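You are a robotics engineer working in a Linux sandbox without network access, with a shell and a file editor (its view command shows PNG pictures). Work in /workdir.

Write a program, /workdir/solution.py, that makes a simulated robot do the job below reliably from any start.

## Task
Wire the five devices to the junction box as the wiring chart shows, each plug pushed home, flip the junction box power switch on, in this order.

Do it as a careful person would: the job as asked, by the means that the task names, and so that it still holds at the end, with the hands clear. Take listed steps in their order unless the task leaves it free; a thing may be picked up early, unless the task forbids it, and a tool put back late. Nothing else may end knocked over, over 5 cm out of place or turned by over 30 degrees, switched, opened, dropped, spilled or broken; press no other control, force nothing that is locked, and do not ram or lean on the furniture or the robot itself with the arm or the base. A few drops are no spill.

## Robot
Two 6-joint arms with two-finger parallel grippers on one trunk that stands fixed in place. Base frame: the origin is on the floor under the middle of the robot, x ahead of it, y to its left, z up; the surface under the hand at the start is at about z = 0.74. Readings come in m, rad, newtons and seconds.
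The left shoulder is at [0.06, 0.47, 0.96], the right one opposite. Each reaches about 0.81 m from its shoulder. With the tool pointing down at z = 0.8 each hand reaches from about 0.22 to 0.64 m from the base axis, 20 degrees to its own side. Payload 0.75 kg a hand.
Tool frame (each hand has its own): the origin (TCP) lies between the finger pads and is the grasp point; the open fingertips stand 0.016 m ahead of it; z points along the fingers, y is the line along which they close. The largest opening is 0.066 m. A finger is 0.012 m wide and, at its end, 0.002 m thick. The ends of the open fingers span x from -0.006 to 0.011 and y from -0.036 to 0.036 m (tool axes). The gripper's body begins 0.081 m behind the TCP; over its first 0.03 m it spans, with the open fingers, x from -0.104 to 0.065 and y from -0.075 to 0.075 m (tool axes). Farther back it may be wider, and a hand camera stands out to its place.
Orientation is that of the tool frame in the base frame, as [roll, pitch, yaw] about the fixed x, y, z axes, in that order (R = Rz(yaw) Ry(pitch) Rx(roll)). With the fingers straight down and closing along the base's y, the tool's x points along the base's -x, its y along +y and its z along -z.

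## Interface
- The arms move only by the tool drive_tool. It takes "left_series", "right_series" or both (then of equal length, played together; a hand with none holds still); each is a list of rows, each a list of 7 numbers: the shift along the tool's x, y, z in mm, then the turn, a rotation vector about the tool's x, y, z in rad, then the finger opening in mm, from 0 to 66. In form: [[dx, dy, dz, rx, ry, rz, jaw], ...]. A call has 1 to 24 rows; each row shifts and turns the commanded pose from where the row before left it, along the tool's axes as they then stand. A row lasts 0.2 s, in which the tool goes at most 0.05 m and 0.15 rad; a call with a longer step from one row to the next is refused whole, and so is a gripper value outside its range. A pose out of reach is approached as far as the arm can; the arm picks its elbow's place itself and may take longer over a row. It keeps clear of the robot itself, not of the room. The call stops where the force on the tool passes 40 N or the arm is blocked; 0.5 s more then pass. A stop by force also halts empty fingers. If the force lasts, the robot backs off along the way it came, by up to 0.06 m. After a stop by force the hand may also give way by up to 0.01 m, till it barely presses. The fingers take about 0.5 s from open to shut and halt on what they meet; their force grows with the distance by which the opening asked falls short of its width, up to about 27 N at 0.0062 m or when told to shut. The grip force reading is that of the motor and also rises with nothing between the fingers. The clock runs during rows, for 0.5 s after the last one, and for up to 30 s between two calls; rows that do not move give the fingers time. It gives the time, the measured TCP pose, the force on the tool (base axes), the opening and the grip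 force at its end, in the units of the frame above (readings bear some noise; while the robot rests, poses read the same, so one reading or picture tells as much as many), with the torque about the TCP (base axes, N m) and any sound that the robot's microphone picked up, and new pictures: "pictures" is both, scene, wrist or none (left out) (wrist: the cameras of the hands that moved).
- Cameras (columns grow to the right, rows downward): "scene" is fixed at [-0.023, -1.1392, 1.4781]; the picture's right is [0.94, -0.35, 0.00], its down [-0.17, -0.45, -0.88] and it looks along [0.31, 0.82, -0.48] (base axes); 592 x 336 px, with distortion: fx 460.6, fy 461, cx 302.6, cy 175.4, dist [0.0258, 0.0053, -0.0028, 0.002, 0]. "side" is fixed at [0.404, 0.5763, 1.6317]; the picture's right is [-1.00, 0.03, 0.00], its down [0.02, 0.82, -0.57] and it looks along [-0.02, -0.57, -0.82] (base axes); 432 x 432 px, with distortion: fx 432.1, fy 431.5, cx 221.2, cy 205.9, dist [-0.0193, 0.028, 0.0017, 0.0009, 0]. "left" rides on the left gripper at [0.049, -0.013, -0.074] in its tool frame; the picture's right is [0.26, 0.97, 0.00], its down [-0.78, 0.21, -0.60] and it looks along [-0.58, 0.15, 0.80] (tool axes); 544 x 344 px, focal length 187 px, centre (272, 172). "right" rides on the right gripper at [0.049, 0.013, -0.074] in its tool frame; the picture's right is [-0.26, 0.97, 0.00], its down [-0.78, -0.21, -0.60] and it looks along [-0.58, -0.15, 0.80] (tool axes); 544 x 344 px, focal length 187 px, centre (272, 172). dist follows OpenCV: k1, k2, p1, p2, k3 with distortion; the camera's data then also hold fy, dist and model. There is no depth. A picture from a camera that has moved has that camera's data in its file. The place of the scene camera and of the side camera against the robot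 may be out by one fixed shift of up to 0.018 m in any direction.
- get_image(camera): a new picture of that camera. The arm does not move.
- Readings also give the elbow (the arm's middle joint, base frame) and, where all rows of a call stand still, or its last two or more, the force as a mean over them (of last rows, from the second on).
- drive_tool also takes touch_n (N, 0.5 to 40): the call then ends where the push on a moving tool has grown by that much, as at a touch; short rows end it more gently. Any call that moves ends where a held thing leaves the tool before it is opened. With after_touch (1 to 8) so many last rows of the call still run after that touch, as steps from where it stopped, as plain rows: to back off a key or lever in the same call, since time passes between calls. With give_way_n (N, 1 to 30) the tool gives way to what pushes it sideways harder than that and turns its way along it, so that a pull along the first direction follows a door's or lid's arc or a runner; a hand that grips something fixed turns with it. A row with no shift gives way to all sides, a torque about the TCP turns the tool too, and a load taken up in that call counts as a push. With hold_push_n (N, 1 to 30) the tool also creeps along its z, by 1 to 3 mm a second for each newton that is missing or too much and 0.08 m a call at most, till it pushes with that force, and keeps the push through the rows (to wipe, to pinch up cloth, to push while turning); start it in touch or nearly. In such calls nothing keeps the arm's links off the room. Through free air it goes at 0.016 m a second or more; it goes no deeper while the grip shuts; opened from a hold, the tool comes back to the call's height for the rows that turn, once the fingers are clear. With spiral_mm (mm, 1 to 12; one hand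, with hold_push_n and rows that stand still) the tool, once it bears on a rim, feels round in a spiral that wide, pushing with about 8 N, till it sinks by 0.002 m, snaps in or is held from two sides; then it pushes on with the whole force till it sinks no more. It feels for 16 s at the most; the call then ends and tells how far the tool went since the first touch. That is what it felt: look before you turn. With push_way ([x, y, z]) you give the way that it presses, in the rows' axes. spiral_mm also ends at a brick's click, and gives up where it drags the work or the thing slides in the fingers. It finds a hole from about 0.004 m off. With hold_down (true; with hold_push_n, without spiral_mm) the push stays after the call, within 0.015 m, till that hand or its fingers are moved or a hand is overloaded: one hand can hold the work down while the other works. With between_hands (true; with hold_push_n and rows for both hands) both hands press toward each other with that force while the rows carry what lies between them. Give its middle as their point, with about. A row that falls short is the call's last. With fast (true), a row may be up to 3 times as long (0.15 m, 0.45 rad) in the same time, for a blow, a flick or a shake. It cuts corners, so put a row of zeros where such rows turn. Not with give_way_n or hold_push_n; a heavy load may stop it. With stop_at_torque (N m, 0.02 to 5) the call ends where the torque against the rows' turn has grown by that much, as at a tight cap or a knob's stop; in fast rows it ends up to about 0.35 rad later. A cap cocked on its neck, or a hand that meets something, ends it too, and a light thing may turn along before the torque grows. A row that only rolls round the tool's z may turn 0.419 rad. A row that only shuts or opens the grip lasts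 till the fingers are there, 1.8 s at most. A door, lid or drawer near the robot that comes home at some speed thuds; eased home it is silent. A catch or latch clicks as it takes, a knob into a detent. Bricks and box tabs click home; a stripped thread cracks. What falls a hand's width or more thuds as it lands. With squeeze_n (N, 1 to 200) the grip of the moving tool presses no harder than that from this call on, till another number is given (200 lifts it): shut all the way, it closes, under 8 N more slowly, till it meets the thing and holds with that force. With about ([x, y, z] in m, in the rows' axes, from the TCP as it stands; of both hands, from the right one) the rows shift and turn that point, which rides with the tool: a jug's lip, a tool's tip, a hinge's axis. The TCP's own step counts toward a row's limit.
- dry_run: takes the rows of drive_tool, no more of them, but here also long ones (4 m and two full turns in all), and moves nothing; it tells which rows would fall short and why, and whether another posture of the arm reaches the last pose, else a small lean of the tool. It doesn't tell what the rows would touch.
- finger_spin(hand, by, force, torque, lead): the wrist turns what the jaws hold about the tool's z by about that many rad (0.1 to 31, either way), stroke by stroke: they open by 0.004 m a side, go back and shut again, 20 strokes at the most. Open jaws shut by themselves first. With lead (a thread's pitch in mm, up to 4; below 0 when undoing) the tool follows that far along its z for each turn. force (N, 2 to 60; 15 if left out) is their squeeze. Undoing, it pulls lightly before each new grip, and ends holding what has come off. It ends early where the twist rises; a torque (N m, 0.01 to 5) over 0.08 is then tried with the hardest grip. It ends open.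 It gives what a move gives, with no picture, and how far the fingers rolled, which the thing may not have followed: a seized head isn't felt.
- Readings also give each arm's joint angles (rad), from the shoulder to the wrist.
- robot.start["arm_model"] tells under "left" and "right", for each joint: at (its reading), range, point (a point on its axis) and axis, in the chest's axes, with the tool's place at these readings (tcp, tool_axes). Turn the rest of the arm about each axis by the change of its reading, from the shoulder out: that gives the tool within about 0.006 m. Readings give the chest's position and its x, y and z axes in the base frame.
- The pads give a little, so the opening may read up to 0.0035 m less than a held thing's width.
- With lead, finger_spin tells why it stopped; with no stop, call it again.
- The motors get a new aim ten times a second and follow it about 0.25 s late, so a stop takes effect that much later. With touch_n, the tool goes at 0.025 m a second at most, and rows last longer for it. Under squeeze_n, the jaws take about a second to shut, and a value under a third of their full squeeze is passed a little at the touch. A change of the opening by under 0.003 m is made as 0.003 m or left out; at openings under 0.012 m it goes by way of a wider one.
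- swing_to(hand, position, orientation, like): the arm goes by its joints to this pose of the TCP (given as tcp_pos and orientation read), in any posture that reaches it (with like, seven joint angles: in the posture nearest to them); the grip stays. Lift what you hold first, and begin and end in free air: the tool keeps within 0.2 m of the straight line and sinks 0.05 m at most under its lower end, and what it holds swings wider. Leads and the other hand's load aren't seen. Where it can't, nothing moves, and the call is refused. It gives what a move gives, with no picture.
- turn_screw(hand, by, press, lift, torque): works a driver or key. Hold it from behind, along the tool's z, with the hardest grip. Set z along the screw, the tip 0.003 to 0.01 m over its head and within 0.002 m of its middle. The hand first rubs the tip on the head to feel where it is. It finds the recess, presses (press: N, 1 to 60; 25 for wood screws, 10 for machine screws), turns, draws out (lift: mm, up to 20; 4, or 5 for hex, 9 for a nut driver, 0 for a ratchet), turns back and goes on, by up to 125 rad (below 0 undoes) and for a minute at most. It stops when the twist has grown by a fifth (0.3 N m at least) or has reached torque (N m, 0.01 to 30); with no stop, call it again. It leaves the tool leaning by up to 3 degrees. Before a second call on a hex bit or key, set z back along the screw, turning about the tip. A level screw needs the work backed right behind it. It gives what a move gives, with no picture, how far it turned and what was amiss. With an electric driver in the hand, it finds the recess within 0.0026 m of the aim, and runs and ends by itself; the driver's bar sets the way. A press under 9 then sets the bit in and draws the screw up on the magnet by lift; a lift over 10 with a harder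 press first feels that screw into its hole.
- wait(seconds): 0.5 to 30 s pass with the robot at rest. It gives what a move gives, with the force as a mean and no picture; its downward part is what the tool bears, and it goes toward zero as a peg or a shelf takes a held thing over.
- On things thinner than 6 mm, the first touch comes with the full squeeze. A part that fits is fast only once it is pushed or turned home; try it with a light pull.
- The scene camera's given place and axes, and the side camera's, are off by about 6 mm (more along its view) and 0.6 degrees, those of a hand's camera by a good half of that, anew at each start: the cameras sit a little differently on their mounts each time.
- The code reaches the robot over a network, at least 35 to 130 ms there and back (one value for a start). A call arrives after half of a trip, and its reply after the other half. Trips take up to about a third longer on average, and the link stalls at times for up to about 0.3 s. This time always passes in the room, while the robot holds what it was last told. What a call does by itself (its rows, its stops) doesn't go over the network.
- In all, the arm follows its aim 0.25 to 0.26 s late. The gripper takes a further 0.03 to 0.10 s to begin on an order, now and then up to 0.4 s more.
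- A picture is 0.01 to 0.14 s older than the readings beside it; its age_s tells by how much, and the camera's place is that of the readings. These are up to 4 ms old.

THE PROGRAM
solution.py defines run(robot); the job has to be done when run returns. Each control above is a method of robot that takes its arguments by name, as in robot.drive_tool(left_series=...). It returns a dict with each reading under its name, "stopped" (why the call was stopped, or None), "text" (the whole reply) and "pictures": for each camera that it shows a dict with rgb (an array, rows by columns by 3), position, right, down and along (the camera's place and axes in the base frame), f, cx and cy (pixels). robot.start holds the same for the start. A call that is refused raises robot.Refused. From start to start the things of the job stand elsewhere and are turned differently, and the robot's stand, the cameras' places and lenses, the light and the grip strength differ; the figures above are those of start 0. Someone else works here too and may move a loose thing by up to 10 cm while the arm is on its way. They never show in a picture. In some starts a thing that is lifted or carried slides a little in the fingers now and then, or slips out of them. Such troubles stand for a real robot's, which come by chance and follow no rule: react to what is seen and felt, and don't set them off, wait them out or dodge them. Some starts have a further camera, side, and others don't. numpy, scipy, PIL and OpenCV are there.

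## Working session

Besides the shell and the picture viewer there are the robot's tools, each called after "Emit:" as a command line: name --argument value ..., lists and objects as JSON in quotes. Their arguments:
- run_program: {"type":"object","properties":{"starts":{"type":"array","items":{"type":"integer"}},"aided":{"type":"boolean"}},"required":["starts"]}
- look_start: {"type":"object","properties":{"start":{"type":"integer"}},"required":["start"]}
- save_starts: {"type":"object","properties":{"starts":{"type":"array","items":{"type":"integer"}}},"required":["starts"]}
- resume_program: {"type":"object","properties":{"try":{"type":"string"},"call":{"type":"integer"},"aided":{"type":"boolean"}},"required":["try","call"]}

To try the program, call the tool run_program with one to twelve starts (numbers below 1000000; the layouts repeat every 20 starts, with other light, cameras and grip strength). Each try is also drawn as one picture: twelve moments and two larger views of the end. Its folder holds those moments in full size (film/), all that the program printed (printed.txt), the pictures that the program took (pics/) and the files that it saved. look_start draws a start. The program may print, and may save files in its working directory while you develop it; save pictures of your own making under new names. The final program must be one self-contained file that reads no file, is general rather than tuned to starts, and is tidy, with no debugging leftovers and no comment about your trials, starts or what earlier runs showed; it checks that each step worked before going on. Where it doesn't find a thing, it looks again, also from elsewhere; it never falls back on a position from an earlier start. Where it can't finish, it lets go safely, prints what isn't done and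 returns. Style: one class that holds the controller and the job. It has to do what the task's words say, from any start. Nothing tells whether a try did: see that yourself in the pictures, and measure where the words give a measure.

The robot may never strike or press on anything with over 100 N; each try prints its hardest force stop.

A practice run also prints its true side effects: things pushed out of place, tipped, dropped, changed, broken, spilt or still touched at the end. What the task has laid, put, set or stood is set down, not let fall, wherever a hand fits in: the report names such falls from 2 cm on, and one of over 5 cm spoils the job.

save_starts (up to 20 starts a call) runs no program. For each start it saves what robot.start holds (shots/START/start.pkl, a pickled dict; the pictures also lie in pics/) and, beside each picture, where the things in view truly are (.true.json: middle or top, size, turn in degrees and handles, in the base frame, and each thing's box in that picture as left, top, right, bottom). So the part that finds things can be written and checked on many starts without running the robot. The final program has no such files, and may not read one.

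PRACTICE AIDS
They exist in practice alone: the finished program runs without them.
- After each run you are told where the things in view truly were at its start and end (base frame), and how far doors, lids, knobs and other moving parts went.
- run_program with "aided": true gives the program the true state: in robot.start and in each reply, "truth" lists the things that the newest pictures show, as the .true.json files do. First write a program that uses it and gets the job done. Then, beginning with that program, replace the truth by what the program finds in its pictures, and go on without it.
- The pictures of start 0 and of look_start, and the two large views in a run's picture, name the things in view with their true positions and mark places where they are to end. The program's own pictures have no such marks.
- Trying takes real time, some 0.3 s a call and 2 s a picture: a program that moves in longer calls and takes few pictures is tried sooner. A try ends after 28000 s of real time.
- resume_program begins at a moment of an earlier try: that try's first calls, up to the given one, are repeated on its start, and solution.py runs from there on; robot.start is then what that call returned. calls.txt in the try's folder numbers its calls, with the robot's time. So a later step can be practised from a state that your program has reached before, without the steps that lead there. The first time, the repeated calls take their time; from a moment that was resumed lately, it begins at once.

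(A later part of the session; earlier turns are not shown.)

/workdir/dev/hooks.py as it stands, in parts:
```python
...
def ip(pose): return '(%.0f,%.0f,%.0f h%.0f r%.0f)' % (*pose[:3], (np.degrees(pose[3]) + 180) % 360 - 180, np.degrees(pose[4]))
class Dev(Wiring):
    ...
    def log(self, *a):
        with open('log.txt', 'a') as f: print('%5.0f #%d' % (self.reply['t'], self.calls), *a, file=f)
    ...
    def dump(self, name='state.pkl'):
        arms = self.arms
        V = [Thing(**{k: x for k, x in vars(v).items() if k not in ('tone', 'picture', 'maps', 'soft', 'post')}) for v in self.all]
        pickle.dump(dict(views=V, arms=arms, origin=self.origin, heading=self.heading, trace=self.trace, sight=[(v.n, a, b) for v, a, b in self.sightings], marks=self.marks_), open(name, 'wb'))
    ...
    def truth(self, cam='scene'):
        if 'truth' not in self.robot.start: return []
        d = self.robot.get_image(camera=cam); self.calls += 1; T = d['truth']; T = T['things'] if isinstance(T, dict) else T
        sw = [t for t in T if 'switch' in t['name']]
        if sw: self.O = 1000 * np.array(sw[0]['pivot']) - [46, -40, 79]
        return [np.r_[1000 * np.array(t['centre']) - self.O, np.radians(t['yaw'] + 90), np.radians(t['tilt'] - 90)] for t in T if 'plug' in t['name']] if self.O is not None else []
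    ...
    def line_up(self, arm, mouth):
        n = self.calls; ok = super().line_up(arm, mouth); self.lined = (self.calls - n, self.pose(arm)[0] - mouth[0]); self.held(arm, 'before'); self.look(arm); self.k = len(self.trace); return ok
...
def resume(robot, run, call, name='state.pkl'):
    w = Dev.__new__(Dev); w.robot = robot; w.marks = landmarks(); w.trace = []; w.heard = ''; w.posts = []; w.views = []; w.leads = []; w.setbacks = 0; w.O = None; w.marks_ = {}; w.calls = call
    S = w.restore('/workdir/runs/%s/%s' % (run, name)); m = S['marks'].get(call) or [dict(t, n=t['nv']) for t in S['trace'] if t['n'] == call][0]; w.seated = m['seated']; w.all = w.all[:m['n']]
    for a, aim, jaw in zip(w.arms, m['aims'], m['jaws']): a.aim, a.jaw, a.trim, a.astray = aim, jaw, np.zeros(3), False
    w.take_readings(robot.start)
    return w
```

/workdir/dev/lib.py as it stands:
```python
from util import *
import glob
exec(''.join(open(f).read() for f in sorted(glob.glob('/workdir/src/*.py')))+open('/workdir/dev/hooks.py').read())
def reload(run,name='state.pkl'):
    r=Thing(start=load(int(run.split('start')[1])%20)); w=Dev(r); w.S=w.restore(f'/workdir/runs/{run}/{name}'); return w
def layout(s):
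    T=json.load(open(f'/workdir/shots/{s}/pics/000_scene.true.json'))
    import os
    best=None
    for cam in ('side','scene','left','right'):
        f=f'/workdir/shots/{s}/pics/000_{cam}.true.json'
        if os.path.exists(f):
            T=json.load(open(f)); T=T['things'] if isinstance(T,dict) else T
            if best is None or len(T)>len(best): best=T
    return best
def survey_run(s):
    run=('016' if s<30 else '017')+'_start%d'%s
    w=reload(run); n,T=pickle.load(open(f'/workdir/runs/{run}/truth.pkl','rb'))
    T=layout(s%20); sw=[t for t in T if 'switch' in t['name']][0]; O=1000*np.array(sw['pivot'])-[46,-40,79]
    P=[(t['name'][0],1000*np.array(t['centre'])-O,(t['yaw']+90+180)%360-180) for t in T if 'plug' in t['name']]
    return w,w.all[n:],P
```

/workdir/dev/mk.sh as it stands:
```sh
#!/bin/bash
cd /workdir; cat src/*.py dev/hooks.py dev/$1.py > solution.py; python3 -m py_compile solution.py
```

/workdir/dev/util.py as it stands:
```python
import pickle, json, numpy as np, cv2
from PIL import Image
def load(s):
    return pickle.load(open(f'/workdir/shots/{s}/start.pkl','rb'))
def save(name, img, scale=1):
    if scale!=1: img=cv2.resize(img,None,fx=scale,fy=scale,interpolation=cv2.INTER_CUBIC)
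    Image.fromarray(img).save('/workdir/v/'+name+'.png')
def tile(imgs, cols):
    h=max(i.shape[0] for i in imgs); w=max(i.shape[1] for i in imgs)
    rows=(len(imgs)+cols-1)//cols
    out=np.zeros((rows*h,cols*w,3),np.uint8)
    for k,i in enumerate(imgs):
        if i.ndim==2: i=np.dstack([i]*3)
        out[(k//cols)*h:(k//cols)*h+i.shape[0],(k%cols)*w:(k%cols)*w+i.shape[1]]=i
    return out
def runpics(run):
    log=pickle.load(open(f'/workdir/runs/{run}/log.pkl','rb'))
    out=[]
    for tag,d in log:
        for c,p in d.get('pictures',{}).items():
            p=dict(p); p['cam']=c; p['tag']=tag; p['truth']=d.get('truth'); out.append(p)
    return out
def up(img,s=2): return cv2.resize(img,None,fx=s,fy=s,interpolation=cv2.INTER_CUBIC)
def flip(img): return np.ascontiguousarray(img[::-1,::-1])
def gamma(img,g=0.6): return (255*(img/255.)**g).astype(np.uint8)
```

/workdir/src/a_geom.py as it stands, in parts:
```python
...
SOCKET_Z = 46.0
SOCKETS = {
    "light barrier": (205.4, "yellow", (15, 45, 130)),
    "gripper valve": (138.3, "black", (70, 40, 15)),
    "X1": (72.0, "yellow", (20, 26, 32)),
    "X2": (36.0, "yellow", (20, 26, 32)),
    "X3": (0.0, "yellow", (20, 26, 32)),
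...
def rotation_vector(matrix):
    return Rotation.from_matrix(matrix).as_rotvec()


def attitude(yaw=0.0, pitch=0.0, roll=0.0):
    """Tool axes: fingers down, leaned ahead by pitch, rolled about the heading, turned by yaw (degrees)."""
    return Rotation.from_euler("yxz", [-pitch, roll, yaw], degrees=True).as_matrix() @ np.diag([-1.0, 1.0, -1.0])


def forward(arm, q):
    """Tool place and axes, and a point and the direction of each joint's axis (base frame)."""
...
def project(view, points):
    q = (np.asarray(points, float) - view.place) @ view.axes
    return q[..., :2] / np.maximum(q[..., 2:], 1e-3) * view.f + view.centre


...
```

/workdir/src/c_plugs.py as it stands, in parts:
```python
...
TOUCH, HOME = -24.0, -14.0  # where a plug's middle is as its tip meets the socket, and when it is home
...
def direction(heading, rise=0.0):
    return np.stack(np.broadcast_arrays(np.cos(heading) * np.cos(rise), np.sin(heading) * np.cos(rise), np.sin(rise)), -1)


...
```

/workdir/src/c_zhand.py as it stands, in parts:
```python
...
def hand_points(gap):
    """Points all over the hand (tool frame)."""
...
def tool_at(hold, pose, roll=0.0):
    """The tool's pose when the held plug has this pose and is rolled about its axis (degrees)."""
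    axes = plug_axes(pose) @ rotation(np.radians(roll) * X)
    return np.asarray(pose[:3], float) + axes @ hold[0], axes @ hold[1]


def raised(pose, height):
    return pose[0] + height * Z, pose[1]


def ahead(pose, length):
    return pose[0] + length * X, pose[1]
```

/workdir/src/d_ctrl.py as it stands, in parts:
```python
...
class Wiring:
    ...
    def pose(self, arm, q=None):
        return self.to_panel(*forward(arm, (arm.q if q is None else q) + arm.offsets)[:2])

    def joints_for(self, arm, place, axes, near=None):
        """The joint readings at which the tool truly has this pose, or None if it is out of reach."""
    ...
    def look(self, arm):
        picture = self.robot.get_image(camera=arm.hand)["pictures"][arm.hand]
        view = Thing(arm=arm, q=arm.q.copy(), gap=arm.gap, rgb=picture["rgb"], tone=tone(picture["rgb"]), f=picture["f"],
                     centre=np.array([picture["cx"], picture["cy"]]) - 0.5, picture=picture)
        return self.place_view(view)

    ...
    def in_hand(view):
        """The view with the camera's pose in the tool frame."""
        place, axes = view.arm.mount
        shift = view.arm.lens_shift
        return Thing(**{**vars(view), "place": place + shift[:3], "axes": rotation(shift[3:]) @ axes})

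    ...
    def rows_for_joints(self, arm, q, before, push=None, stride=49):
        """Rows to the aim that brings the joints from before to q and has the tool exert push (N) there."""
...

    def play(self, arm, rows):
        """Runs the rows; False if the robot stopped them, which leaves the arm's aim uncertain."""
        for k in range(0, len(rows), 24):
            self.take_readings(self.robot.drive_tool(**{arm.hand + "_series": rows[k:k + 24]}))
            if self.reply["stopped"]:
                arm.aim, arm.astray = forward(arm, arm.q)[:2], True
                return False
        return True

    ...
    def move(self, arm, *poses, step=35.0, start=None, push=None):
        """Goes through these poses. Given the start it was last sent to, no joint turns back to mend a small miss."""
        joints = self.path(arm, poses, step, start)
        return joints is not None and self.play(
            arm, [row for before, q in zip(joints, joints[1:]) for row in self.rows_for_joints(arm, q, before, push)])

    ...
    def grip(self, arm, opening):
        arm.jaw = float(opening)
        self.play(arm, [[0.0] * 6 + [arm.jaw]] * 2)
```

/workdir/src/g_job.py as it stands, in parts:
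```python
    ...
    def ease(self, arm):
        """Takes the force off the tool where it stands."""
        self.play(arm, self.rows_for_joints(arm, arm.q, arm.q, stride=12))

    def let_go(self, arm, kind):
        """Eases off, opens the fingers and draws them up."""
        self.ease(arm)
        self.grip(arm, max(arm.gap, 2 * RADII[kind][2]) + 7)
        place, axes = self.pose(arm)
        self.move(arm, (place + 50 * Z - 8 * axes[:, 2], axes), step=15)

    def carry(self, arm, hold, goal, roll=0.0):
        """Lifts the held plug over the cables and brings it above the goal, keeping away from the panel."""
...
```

View /workdir/v/q.png

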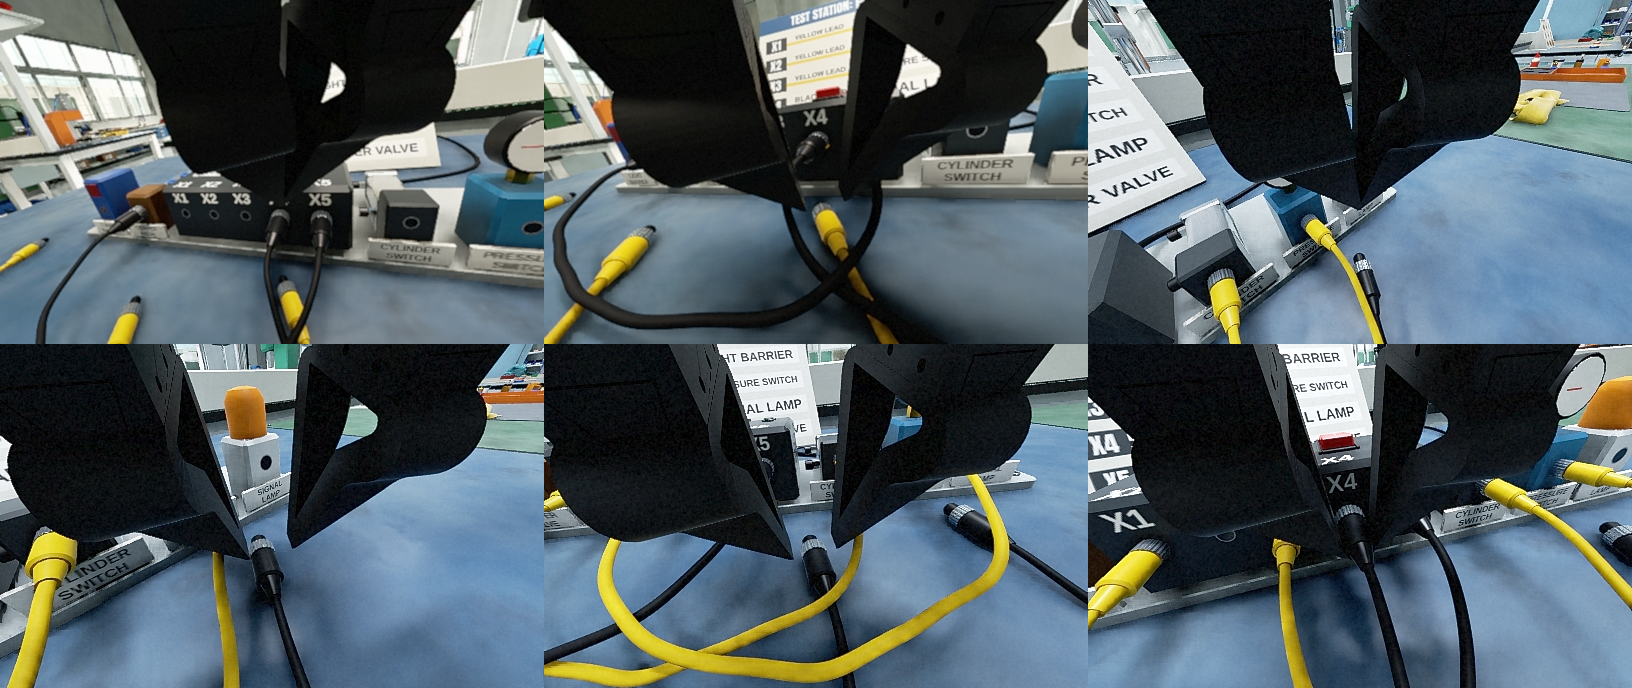

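```bash
cd /workdir/dev && grep -n -A12 "^FINGER_PARTS" ../src/b_panel.py | cut -c1-200 | head -30; python3 - <<'E'
from lib import *
for run,n,names in (('020_start20',318,('X4','X5')),('020_start21',364,('pressure switch',))):
    w=reload(run); t=[t for t in w.S['trace'] if t['n']==n][0]; p,R=w.pose(w.arms[1],t['q'][1]); H=hand_points(t['gap'][1]); P=H@R.T+p
    for name in names:
        print(run,name,[(x,round(float(np.linalg.norm(P-(x,SOCKETS[name][0],46),axis=1).min()),1)) for x in range(-20,-100,-8)])
E
cat > e17.py <<'E'
def run(robot):
    w = resume(robot, '020_start20', 160); arm = w.arms[1]; name = 'X5'; y = SOCKETS[name][0]
    def show(tag):
        T = w.truth(); q = min(T, key=lambda q: np.linalg.norm(q[:3] - (-20, y, 46))); w.log(tag, w.pose(arm)[0], 'F', arm.force, 'gap %.1f' % arm.gap, ip(q), w.heard[:12])
    try:
        hold = np.array([-7.2, 0, 10.6]), attitude(0, 20)
        w.carry(arm, hold, (TOUCH - 15, y, SOCKET_Z, 0, 0)); mouth = tool_at(hold, (TOUCH, y, SOCKET_Z, 0, 0))
        w.line_up(arm, mouth); w.move(arm, ahead(mouth, 1.5), step=3, start=ahead(mouth, -4))
        for force in (3, 7, 12, 17, 21):
            here = (w.pose(arm)[0], mouth[1]); w.move(arm, ahead(here, 2.5), step=3, start=here, push=force * X)
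        show('pushed'); w.ease(arm); show('eased'); w.grip(arm, 19); show('opened'); w.look(arm)
        behind = tool_at((np.array([-13.5 - 4 - 7.6, 0, 13]), attitude(0, 20)), (TOUCH + 4, y, SOCKET_Z, 0, 0))
        w.move(arm, behind, step=5); show('behind'); w.look(arm)
        w.grip(arm, 0); show('shut'); w.look(arm)
        for force in (3, 7, 12, 17, 22, 26, 30, 34):
            here = (w.pose(arm)[0], mouth[1]); ok = w.move(arm, ahead(here, 2.5), step=3, start=here, push=force * X); show(force)
            if not ok or 'snap' in w.heard: break
        w.look(arm); w.let_go(arm, 'black'); show('end')
    except Exception: w.log(traceback.format_exc())
    w.dump()
E
./mk.sh e17
```

```text
141:FINGER_PARTS = [[(-2.3, 16, 0, 2.6), (8.3, 16, 0, 2.6), (11, -10, 3, 15), (15, -31, 5.5, 24), (-21, -38, 5.5, 26)],
142-                [(16.5, -32, 5.5, 26.5), (24.5, -43, 6.5, 29.5), (25, -52, 7, 30), (20, -57, 7, 30), (-30, -54, 7, 30),
143-                 (-21, -38, 5.5, 26)],
144-                [(19, -57, 7, 30), (-24, -57, 7, 30), (12, -78, 7, 30), (-24, -78, 7, 30)]]
145-
146-
147-def finger_corners(part, side, gap):
148-    return np.array([(x, side * (gap / 2 + y), z) for x, z, *across in part for y in across])
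149-
150-
151-def finger_mask(view, gap, margin=4):
152-    """1 where the fingers hide the scene; the view is in the tool frame."""
153-    mask = np.zeros(view.tone.shape[:2], np.uint8)
020_start20 X4 [(-20, 35.0), (-28, 29.8), (-36, 22.5), (-44, 14.6), (-52, 7.0), (-60, 2.5), (-68, 6.9), (-76, 2.4), (-84, 7.4), (-92, 3.6)]
020_start20 X5 [(-20, 20.7), (-28, 12.8), (-36, 5.3), (-44, 4.3), (-52, 4.8), (-60, 4.4), (-68, 6.3), (-76, 7.5), (-84, 11.3), (-92, 15.7)]
020_start21 pressure switch [(-20, 25.2), (-28, 18.6), (-36, 11.0), (-44, 4.8), (-52, 5.8), (-60, 10.4), (-68, 14.2), (-76, 13.5), (-84, 9.7), (-92, 8.2)]
```

Emit:
resume_program --try "020_start20" --call 160 --aided true

```text
start 20: the program ran to its end; ended at 224 s after 46 calls; force stops 0; side effects: none; picture: runs/021_start20/film.png
truly, at the start (base frame, m): yellow lead middle [0.315, 0.275, 0.743]; yellow plug middle [0.381, 0.366, 0.747], turned -67.0 degrees; yellow plug middle [0.426, 0.26, 0.747], turned -67.0 degrees; black lead middle [0.304, -0.065, 0.745]; black plug middle [0.415, -0.05, 0.748], turned -113.0 degrees; black plug middle [0.375, -0.151, 0.748], turned -110.0 degrees; yellow lead middle [0.304, -0.424, 0.743]; yellow plug middle [0.399, -0.363, 0.747], turned -88.0 degrees; yellow plug middle [0.402, -0.479, 0.747], turned -88.0 degrees; black lead middle [0.239, 0.057, 0.744]; black plug middle [0.348, 0.089, 0.748], turned -106.0 degrees; black plug middle [0.317, -0.026, 0.749], turned -105.0 degrees; yellow lead middle [0.297, -0.05, 0.743]; yellow plug middle [0.382, 0.02, 0.747], turned -83.0 degrees; yellow plug middle [0.404, -0.095, 0.747], turned -84.0 degrees; junction box power switch middle [0.516, -0.09, 0.819], turned to -7.0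 degrees (shut -7.0, open 7.0)
truly, at the end (base frame, m): yellow lead middle [0.315, 0.275, 0.743]; yellow plug middle [0.381, 0.366, 0.747], turned -67.0 degrees; yellow plug middle [0.426, 0.26, 0.747], turned -67.0 degrees; black lead middle [0.378, -0.204, 0.768]; black plug middle [0.456, -0.086, 0.786], turned -90.0 degrees; black plug middle [0.456, -0.32, 0.786], turned -90.0 degrees; yellow lead middle [0.304, -0.424, 0.743]; yellow plug middle [0.399, -0.363, 0.747], turned -88.0 degrees; yellow plug middle [0.402, -0.479, 0.747], turned -88.0 degrees; black lead middle [0.369, -0.015, 0.773]; black plug middle [0.456, 0.088, 0.786], turned -90.0 degrees; black plug middle [0.452, -0.122, 0.787], turned -93.0 degrees; yellow lead middle [0.315, -0.088, 0.743]; yellow plug middle [0.381, 0.017, 0.747], turned -56.0 degrees; yellow plug middle [0.419, -0.101, 0.747], turned -60.0 degrees; junction box power switch middle [0.516, -0.09, 0.819], turned to -7.0 degrees (shut -7.0, open 7.0)
truly, parts that move: junction box power switch turns from -7 (shut) to 7 (open) degrees: -7 at the start, -7 to -7 on the way, -7 at the end
```

```bash
cd /workdir && cut -c1-170 $(ls -d runs/* | tail -1)/log.txt
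```

```text
  204 #166     before (-30,-71,48 h-4 r-10) in hand [-3.6  0.4 10.5] gap 14.9
  208 #174 pushed [-25.8 -71.6  56.9] F [-22.1  -1.4   0.5] gap 14.9 (-20,-72,50 h-4 r-9) 
  210 #176 eased [-26.1 -72.1  57. ] F [-2.1 -0.3 -0.6] gap 14.9 (-20,-72,49 h-4 r-9) 
  211 #178 opened [-26.1 -72.5  57.2] F [-0.7 -0.5 -0.3] gap 18.9 (-20,-72,49 h-3 r-7) 
  213 #181 behind [-43.1 -73.   60.2] F [ 2.   1.5 -0.9] gap 18.9 (-21,-72,48 h-2 r-6) 
  214 #184 shut [-44.1 -73.3  59.5] F [ 1.9  1.2 -0.5] gap 8.4 (-21,-73,48 h-1 r-6) 
  215 #187 3 [-44.  -72.6  59.3] F [-7.2 -2.9  1.5] gap 8.4 (-21,-72,48 h-2 r-5) 
  216 #189 7 [-43.8 -72.3  59.3] F [-10.   -2.2   1.1] gap 8.1 (-20,-72,48 h-2 r-5) 
  217 #191 12 [-43.6 -72.2  59.3] F [-13.6  -1.6   0.3] gap 8.1 (-20,-72,48 h-2 r-6) 
  218 #193 17 [-43.1 -72.1  59.3] F [-19.7  -1.4  -0.5] gap 8.1 (-20,-72,48 h-2 r-6) 
  218 #195 22 [-42.  -71.7  58.7] F [-25.   -4.2   0.6] gap 8.1 (-19,-72,48 h-3 r-6) 
  219 #197 26 [-41.7 -71.6  58.6] F [-27.5  -1.9   0.2] gap 8.1 (-18,-72,48 h-3 r-6) 
  220 #199 30 [-41.1 -71.1  58.4] F [-30.6  -3.6  -0.4] gap 8.1 (-18,-72,48 h-3 r-5) 
  221 #200    !! run stopped in row 1 (right hand): the arm was blocked; the commanded pose is now the measured one 
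  221 #201 34 [-41.4 -71.6  58.3] F [ 0.2 -0.4 -0.1] gap 8.1 (-18,-72,48 h-3 r-4) 
  224 #206 end [-39. -69. 130.] F [-0.2  0.3 -0.7] gap 22.0 (-18,-72,47 h-3 r-4) 
```

```bash
cd /workdir && grep -E "before|push " runs/020_start20/log.txt | cut -c1-100 | sed -n '7,10p;21,22p'; grep -E "before|push " runs/020_start21/log.txt | awk '/before/{b=$4" "$5" "$6} /push/{print b, $(NF-1), $NF}'; cd dev; python3 - <<'E'
from lib import *
w=reload('021_start20'); ims=[]
for v in w.all[-5:]:
    c=project(w.in_hand(v),np.array([0,0,12.])).round().astype(int)
    ims.append(flip(up(gamma(v.rgb[c[1]-70:c[1]+60,c[0]-55:c[0]+55],0.6),3)))
save('q',tile(ims,5))
E
```

```text
  203 #167     before (-30,-72,48 h-5 r-10) in hand [-3.2  0.2  9.9] gap 14.9
  212 #178     push 4 [-5.2 -0.2 -0.4] touch [ 0.  -0.3] depth [ 1.3  3.1  3.8  4.4  5.3  6.2  7.1  
  215 #182     before (-37,-71,49 h-8 r-18) in hand [5.5 0.3 8.5] gap 14.9
  223 #192     push 3 [-3.5  0.7 -0.2] touch [-0.5 -0.2] depth [ 1.6  9.7 12.4 13.3 13.5 14.3 14.6 1
  318 #285     before (-27,-72,47 h0 r-3) in hand [-3.2  0.1 12. ] gap 14.9
  326 #295     push 4 [-3.8 -0.1  0.6] touch [0.1 0.4] depth [ 0.7  2.2  4.   5.1  5.7  6.5  9.4 13.
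(-26,-138,46 h0 r0) -25.7 SNAP
(-28,72,46 h0 r0) -14.1 SNAP
(-27,-73,46 h0 r-1) -18.4 SNAP
(-28,138,47 h0 r0) -12.6 SNAP
(-27,-1,47 h0 r-2) -16.8 SNAP
(-29,-206,47 h-1 r-3) -26.4 SNAP
(-25,-36,47 h1 r4) Fx -17.0
(-25,-36,50 h0 r4) Fx -12.9
(-24,-36,44 h0 r4) Fx -21.5
(-25,-34,47 h0 r3) Fx -16.4
(-25,-39,47 h0 r3) -14.6 SNAP
(-28,-271,46 h0 r0) -16.7 SNAP
(-27,35,46 h0 r-1) -15.6 SNAP
(-28,205,46 h0 r0) -22.2 SNAP
```

View /workdir/v/q.png

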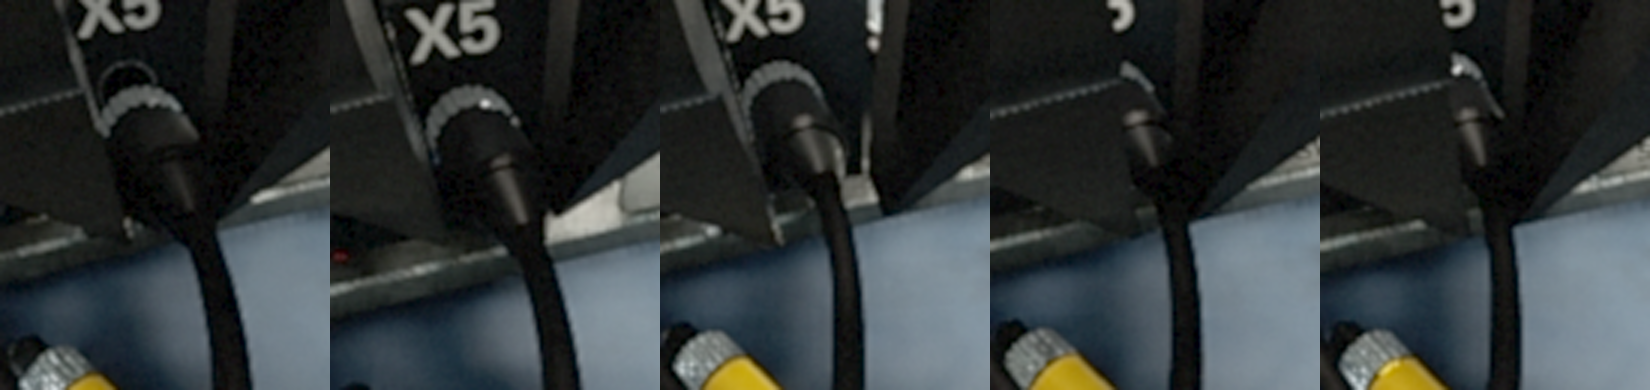

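```bash
cd /workdir/dev && python3 - <<'E'
from lib import *
rows=[]
for run in ('020_start20','020_start21','021_start20'):
    w=reload(run); T=w.S['trace']
    for p,t in zip(T,T[1:]):
        for i,a in enumerate(w.arms):
            if t['aims'][i] is None or p['aims'][i] is None or np.allclose(t['aims'][i][0],p['aims'][i][0]) or 'stopped in' in p['text']: continue
            pl,R=forward(a,p['q'][i])[:2]; pl2=forward(a,t['q'][i])[0]
            d0=np.linalg.norm(p['aims'][i][0]-pl); d1=np.linalg.norm(t['aims'][i][0]-pl2)
            if max(d0,d1)>55 or 'stopped in' in t['text']:
                r0=np.linalg.norm(rotation_vector(p['aims'][i][1]@R.T)); r1=np.linalg.norm(rotation_vector(t['aims'][i][1]@R.T))
                rows.append(('stopped in' in t['text'],round(d0),round(d1),round(r0,2),round(r1,2),round(np.linalg.norm(pl2-pl),1),round(t['t']-p['t'],1),t['n']))
for r in sorted(rows): print(*r,end=' | ')
print([l for l in [t for t in T if 'stopped in' in t['text']][0]['text'].split('\n') if 'stop' in l])
E
```

```text
False 9 60 0.03 1.36 83.8 5.7 228 | False 38 58 0.06 0.09 2.1 0.8 137 | False 39 59 0.06 0.09 1.4 0.9 310 | False 40 59 0.06 0.09 2.5 0.8 331 | False 41 61 0.07 0.09 0.3 0.8 292 | False 41 61 0.07 0.09 0.5 0.8 322 | False 42 62 0.06 0.09 0.7 0.8 301 | False 42 64 0.06 0.09 1.5 0.8 204 | False 43 57 0.07 0.09 1.4 0.8 137 | False 43 58 0.07 0.09 1.1 0.9 67 | False 44 56 0.08 0.1 4.6 0.9 433 | False 48 60 0.08 0.1 1.0 0.8 243 | False 51 63 0.09 0.11 1.3 0.8 194 | False 53 63 0.1 0.11 0.5 0.8 173 | False 53 65 0.09 0.11 0.4 0.8 230 | False 53 65 0.1 0.12 1.1 0.8 174 | False 53 66 0.09 0.11 0.2 0.7 203 | False 53 66 0.1 0.12 0.9 0.8 292 | False 54 66 0.1 0.12 0.9 0.9 189 | False 54 67 0.1 0.12 0.2 0.7 218 | False 56 17 0.09 0.03 0.3 1.6 434 | False 57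 69 0.09 0.11 4.1 0.7 138 | False 58 72 0.09 0.12 2.4 0.8 68 | False 58 76 0.09 0.12 4.8 0.8 138 | False 59 77 0.09 0.12 5.6 0.9 332 | False 59 80 0.08 0.11 1.0 0.8 311 | False 60 68 0.1 0.12 1.5 0.8 244 | False 61 22 0.09 0.04 1.0 1.6 293 | False 61 23 0.09 0.04 2.1 1.6 323 | False 62 22 0.09 0.04 1.5 1.6 302 | False 63 16 0.11 0.03 0.6 1.6 175 | False 63 73 0.11 0.13 0.3 0.9 196 | False 64 85 0.09 0.12 3.9 0.8 205 | False 65 75 0.11 0.13 0.4 0.8 231 | False 65 75 0.11 0.13 0.9 0.7 175 | False 66 74 0.11 0.13 3.0 0.8 293 | False 66 76 0.11 0.13 0.0 0.8 204 | False 66 77 0.12 0.13 0.4 0.7 190 | False 67 72 0.12 0.14 6.1 0.8 219 | False 68 77 0.11 0.13 1.9 0.8 245 | False 69 16 0.11 0.03 1.2 1.8 139 | False 72 16 0.12 0.03 1.1 1.8 220 | False 72 84 0.11 0.13 2.4 0.8 69 | False 73 83 0.13 0.14 0.8 0.8 198 | False 75 15 0.13 0.03 1.2 1.8 232 | False 75 84 0.13 0.14 2.2 0.8 176 | False 76 20 0.12 0.04 1.1 2.0 139 | False 76 85 0.13 0.15 0.8 0.8 205 | False 77 14 0.13 0.03 2.3 1.8 246 | False 77 21 0.12 0.04 1.9 1.8 333 | False 85 22 0.12 0.04 1.5 2.0 206 | False 228 3 0.18 0.01 0.9 2.9 4 | False 267 3 0.17 0.01 1.8 2.1 2 | False 324 3 0.17 0.02 0.7 2.9 4 | False 337 3 0.17 0.02 0.5 1.8 2 | True 74 84 0.12 0.14 3.7 1.2 294 | True 77 87 0.14 0.15 0.7 1.2 191 | True 80 103 0.11 0.14 1.8 1.2 312 | True 83 94 0.14 0.16 0.6 0.7 200 | True 84 16 0.13 0.03 2.3 0.7 70 | True 84 91 0.14 0.16 6.5 1.0 177 | True 85 96 0.14 0.16 0.3 0.6 206 | ['stops so far: 1', 'stopped in row 1 (right hand): the arm was blocked; the commanded pose is now the measured one']
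```

```bash
cd /workdir/dev && sed -i 's/def play(self, arm, rows):/def play(self, arm, rows, **options):/; s/rows\[k:k + 24\]}))/rows[k:k + 24]}, **options))/' ../src/d_ctrl.py && cat > e17.py <<'E'
def run(robot):
    w = resume(robot, '020_start20', 160); arm = w.arms[1]; name = 'X5'; y = SOCKETS[name][0]
    def show(tag):
        F = arm.force; t = w.reply['t']; T = w.truth(); q = min(T, key=lambda q: np.linalg.norm(q[:3] - (-20, y, 46))); w.log(tag, '%.1f' % t, w.pose(arm)[0], 'F', F, 'gap %.1f' % arm.gap, ip(q), w.heard[:6])
    try:
        hold = np.array([-7.2, 0, 10.6]), attitude(0, 20)
        w.carry(arm, hold, (TOUCH - 15, y, SOCKET_Z, 0, 0)); mouth = tool_at(hold, (TOUCH, y, SOCKET_Z, 0, 0))
        w.line_up(arm, mouth); w.move(arm, ahead(mouth, 1.5), step=3, start=ahead(mouth, -4))
        for force in (3, 7, 12):
            here = (w.pose(arm)[0], mouth[1]); w.move(arm, ahead(here, 2.5), step=3, start=here, push=force * X)
        show('pushed')
        for dz in (-4, -8, 0):
            here = (w.pose(arm)[0], mouth[1]); w.move(arm, raised(ahead(here, 2.5), dz / 4), step=3, start=here, push=12 * X + dz * Z); show(('wiggle', dz))
        w.ease(arm); w.grip(arm, 19); show('opened')
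        behind = tool_at((np.array([-13.5 - 4 - 7.6, 0, 12]), attitude(0, 20)), (TOUCH + 4, y, SOCKET_Z, 0, 0))
        w.move(arm, behind, step=5); w.grip(arm, 0); show('shut')
        for force, dwell in ((22, 0), (28, 0), (28, 1), (34, 0), (34, 1), (39, 0), (39, 1)):
            here = (w.pose(arm)[0], mouth[1]); q = w.joints_for(arm, *ahead(here, 2.5)); q0 = w.joints_for(arm, *here)
            rows = w.rows_for_joints(arm, q, q0, force * X, 147); n = len(rows)
            rows += [[0.0] * 7] * dwell + w.rows_for_joints(arm, q, q0, None, 147)
            ok = w.play(arm, rows, fast=True); show((force, dwell, n))
            if not ok or 'snap' in w.heard: break
        w.let_go(arm, 'black'); show('end')
    except Exception: w.log(traceback.format_exc())
    w.dump()
E
./mk.sh e17
```

```text
(no output)
```

Emit:
resume_program --try "020_start20" --call 160 --aided true

```text
start 20: the program ran to its end; ended at 224 s after 40 calls; force stops 0; side effects: none; picture: runs/022_start20/film.png
truly, at the start (base frame, m): yellow lead middle [0.315, 0.275, 0.743]; yellow plug middle [0.381, 0.366, 0.747], turned -67.0 degrees; yellow plug middle [0.426, 0.26, 0.747], turned -67.0 degrees; black lead middle [0.304, -0.065, 0.745]; black plug middle [0.415, -0.05, 0.748], turned -113.0 degrees; black plug middle [0.375, -0.151, 0.748], turned -110.0 degrees; yellow lead middle [0.304, -0.424, 0.743]; yellow plug middle [0.399, -0.363, 0.747], turned -88.0 degrees; yellow plug middle [0.402, -0.479, 0.747], turned -88.0 degrees; black lead middle [0.239, 0.057, 0.744]; black plug middle [0.348, 0.089, 0.748], turned -106.0 degrees; black plug middle [0.317, -0.026, 0.749], turned -105.0 degrees; yellow lead middle [0.297, -0.05, 0.743];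 yellow plug middle [0.382, 0.02, 0.747], turned -83.0 degrees; yellow plug middle [0.404, -0.095, 0.747], turned -84.0 degrees; junction box power switch middle [0.516, -0.09, 0.819], turned to -7.0 degrees (shut -7.0, open 7.0)
truly, at the end (base frame, m): yellow lead middle [0.315, 0.275, 0.743]; yellow plug middle [0.381, 0.366, 0.747], turned -67.0 degrees; yellow plug middle [0.426, 0.26, 0.747], turned -67.0 degrees; black lead middle [0.379, -0.203, 0.766]; black plug middle [0.456, -0.086, 0.786], turned -90.0 degrees; black plug middle [0.456, -0.32, 0.786], turned -91.0 degrees; yellow lead middle [0.304, -0.424, 0.743]; yellow plug middle [0.399, -0.363, 0.747], turned -88.0 degrees; yellow plug middle [0.402, -0.479, 0.747], turned -88.0 degrees; black lead middle [0.369, -0.014, 0.768]; black plug middle [0.456, 0.088, 0.786], turned -90.0 degrees; black plug middle [0.451, -0.121, 0.785], turned -91.0 degrees; yellow lead middle [0.315, -0.088, 0.743]; yellow plug middle [0.381, 0.017, 0.747], turned -56.0 degrees; yellow plug middle [0.419, -0.101, 0.747], turned -60.0 degrees; junction box power switch middle [0.516, -0.09, 0.819], turned to -7.0 degrees (shut -7.0, open 7.0)
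truly, parts that move: junction box power switch turns from -7 (shut) to 7 (open) degrees: -7 at the start, -7 to -7 on the way, -7 at the end
```

```bash
cd /workdir && cut -c1-170 $(ls -d runs/* | tail -1)/log.txt
```

```text
  201 #164     before (-31,-71,48 h-4 r-10) in hand [-3.3  0.6  9.6] gap 14.9
  205 #170 pushed 204.9 [-26.6 -72.4  56.5] F [-14.   -1.1  -0.1] gap 14.9 (-21,-72,49 h-2 r-7) 
  206 #172 ('wiggle', -4) 205.7 [-25.5 -72.2  55. ] F [-12.3  -0.9   2.9] gap 14.9 (-20,-72,48 h-2 r-5) 
  207 #174 ('wiggle', -8) 206.7 [-24.2 -72.5  51.1] F [-12.8  -2.    7.4] gap 14.9 (-19,-72,45 h2 r3) 
  208 #176 ('wiggle', 0) 207.6 [-24.2 -72.3  51. ] F [-14.9  -3.4  -0.4] gap 14.9 (-19,-72,45 h2 r3) 
  210 #179 opened 210.1 [-23.6 -71.8  51.1] F [0.2 0.2 0.3] gap 18.9 (-19,-72,45 h2 r4) 
  213 #182 shut 212.9 [-44.6 -73.2  57.4] F [2.2 2.1 0.5] gap 7.7 (-19,-73,45 h3 r3) 
  214 #184 (22, 0, 1) 213.9 [-44.3 -72.9  56.1] F [-4.8 -3.9  4.9] gap 7.7 (-19,-72,44 h4 r5) 
  215 #186 (28, 0, 1) 214.9 [-44.3 -72.6  55.7] F [-5.8 -5.3  3.6] gap 7.7 (-19,-72,44 h4 r6) 
  216 #188 (28, 1, 1) 216.2 [-44.2 -72.5  55.6] F [-1.5 -2.6  3.5] gap 7.7 (-19,-72,44 h4 r6) 
  217 #190 (34, 0, 1) 217.3 [-44.3 -72.3  55.4] F [-1.6 -2.4  3.5] gap 7.7 (-19,-72,44 h4 r7) 
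  218 #192 (34, 1, 1) 218.5 [-43.9 -72.2  55.4] F [-5.9 -5.1  5.5] gap 7.7 (-18,-72,44 h4 r7) 
  220 #194 (39, 0, 1) 219.5 [-43.8 -71.6  54.6] F [-4.7 -5.4  7. ] gap 7.7 (-18,-72,43 h3 r8) 
  221 #196 (39, 1, 1) 220.8 [-43.7 -71.2  54.4] F [-6.6 -5.4  9.5] gap 7.7 (-18,-72,43 h3 r8) 
  224 #200 end 224.1 [-45.3 -71.9 111.4] F [ 1.2 -0.5 -1.5] gap 22.9 (-19,-71,45 h-1 r3) 
```

```bash
cd /workdir/dev && cat > e18.py <<'E'
def run(robot):
    w = resume(robot, '020_start21', 159); arm = w.arms[0]; name = 'gripper valve'; y = SOCKETS[name][0]
    def tr():
        T = w.truth(); return min(T, key=lambda q: np.linalg.norm(q[:3] - (-20, y, 46)))
    w.held = lambda *a: None; w.look = lambda a: None
    try:
        hold = np.array([-6.1, 0, 10.8]), attitude(0, 20)
        w.carry(arm, hold, (TOUCH - 15, y, SOCKET_Z, 0, 0))
        for roll, rise, yaw in ((0, 0, 0), (-22, 0, 0), (0, -5, 0), (0, 5, 0), (0, 0, 4), (0, -10, 0), (0, 0, 0)):
            d = direction(np.radians(yaw), np.radians(rise)); c = np.array([0, y, SOCKET_Z]) - 24 * d
            mouth = tool_at(hold, (*c, np.radians(yaw), np.radians(rise)), roll); w.heard = ''
            w.line_up(arm, mouth); w.move(arm, ahead(mouth, 1.5), step=3, start=ahead(mouth, -4)); q0 = tr(); D = []
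            for force in range(3, 28, 3):
                here = (w.pose(arm)[0], mouth[1]); ok = w.move(arm, ahead(here, 1.5), step=3, start=here, push=force * X); D.append(w.pose(arm)[0][0] - mouth[0][0])
                if 'snap' in w.heard or not ok: break
            w.log((roll, rise, yaw), ip(q0), np.array(D), force, w.heard[:5], ip(tr()))
            w.ease(arm); n = 0
            while w.pose(arm)[0][0] - mouth[0][0] > 2 and n < 30:
                n += 3; here = (w.pose(arm)[0], mouth[1]); w.move(arm, ahead(here, -1.5), step=3, start=here, push=-n * X)
            w.move(arm, ahead(mouth, -15), step=8); q = tr(); p, R = w.pose(arm); w.log('    pulled', n, ip(q), R.T @ (q[:3] - p))
    except Exception: w.log(traceback.format_exc())
E
./mk.sh e18
```

```text
(no output)
```

Emit:
resume_program --try "020_start21" --call 159 --aided true

```text
start 21: the program ran to its end; ended at 333 s after 149 calls; force stops 0; side effects: fw lead3 a is still touched; picture: runs/023_start21/film.png
truly, at the start (base frame, m): yellow lead middle [0.331, 0.373, 0.743]; yellow plug middle [0.38, 0.475, 0.747], turned -57.0 degrees; yellow plug middle [0.444, 0.378, 0.747], turned -57.0 degrees; black lead middle [0.306, -0.134, 0.743]; black plug middle [0.391, -0.059, 0.748], turned -80.0 degrees; black plug middle [0.412, -0.173, 0.748], turned -80.0 degrees; yellow lead middle [0.237, -0.226, 0.744]; yellow plug middle [0.319, -0.147, 0.747], turned -76.0 degrees; yellow plug middle [0.344, -0.261, 0.747], turned -77.0 degrees; black lead middle [0.252, 0.249, 0.743]; black plug middle [0.361, 0.277, 0.748], turned -106.0 degrees; black plug middle [0.329, 0.166, 0.748], turned -106.0 degrees; yellow lead middle [0.304, 0.041, 0.743]; yellow plug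 middle [0.388, 0.116, 0.747], turned -79.0 degrees; yellow plug middle [0.41, 0.002, 0.747], turned -79.0 degrees; junction box power switch middle [0.516, 0.01, 0.819], turned to -7.0 degrees (shut -7.0, open 7.0)
truly, at the end (base frame, m): yellow lead middle [0.331, 0.373, 0.743]; yellow plug middle [0.38, 0.475, 0.747], turned -57.0 degrees; yellow plug middle [0.444, 0.378, 0.747], turned -57.0 degrees; black lead middle [0.306, -0.134, 0.743]; black plug middle [0.391, -0.059, 0.748], turned -80.0 degrees; black plug middle [0.412, -0.173, 0.748], turned -80.0 degrees; yellow lead middle [0.237, -0.226, 0.744]; yellow plug middle [0.319, -0.147, 0.747], turned -76.0 degrees; yellow plug middle [0.344, -0.261, 0.747], turned -77.0 degrees; black lead middle [0.359, 0.079, 0.771]; black plug middle [0.43, 0.188, 0.784], turned -90.0 degrees; black plug middle [0.456, -0.022, 0.786], turned -91.0 degrees; yellow lead middle [0.371, 0.017, 0.771]; yellow plug middle [0.456, 0.122, 0.786], turned -90.0 degrees; yellow plug middle [0.456, -0.088, 0.786], turned -91.0 degrees; junction box power switch middle [0.516, 0.01, 0.819], turned to -7.0 degrees (shut -7.0, open 7.0)
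truly, parts that move: junction box power switch turns from -7 (shut) to 7 (open) degrees: -7 at the start, -7 to -7 on the way, -7 at the end
```

```bash
cd /workdir && cut -c1-170 $(ls -d runs/* | tail -1)/log.txt
```

```text
  216 #175 (0, 0, 0) (-23,138,46 h0 r0) [ 2.5  4.2  5.1  6.   8.4 10.5] 18  snap (-14,138,46 h0 r0)
  221 #181    !! run   pop
  222 #183     pulled 15 (-41,135,45 h0 r1) [-1.4 -0.6 12.1]
  233 #194 (-22, 0, 0) (-23,138,46 h1 r-1) [ 3.   4.4  5.4  6.3  8.  10.2] 18  snap (-14,138,47 h1 r-2)
  239 #200    !! run   pop
  240 #202     pulled 15 (-39,138,45 h0 r-1) [-2.  -0.5 12.7]
  254 #216 (0, -5, 0) (-23,138,48 h1 r-6) [2.8 3.3 3.8 4.2 4.5 4.6 5.  5.7 5.9] 27  (-19,138,48 h0 r-6)
  261 #224     pulled 15 (-38,139,48 h1 r-5) [-2.1 -0.1 12.5]
  272 #237 (0, 5, 0) (-23,138,44 h0 r4) [ 2.6  3.6  4.7  5.1  5.9  6.5  6.8 10.5] 24  snap (-14,138,45 h0 r3)
  278 #243    !! run   pop
  279 #245     pulled 15 (-39,139,42 h0 r3) [-1.7 -0.5 12.4]
  290 #258 (0, 0, 4) (-23,136,45 h4 r-2) [1.5 3.2 5.  5.9 6.8 9.5] 18  snap (-15,137,45 h4 r2)
  297 #266    !! run   pop
  298 #268     pulled 21 (-40,136,45 h4 r3) [-1.6 -0.5 11.7]
  310 #282 (0, -10, 0) (-24,138,49 h1 r-8) [1.9 3.2 3.7 3.8 4.2 4.3 4.4 4.6 4.8] 27  (-20,138,49 h1 r-8)
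  316 #289     pulled 12 (-40,138,49 h0 r-7) [-1.4 -0.1 11.5]
  326 #300 (0, 0, 0) (-24,138,46 h0 r4) [ 2.2  3.8  5.5  6.4  7.2 10.9] 18  snap (-14,138,46 h0 r0)
  331 #306    !! run   pop
  332 #308     pulled 15 (-40,138,45 h0 r0) [-1.7 -0.2 11.8]
```

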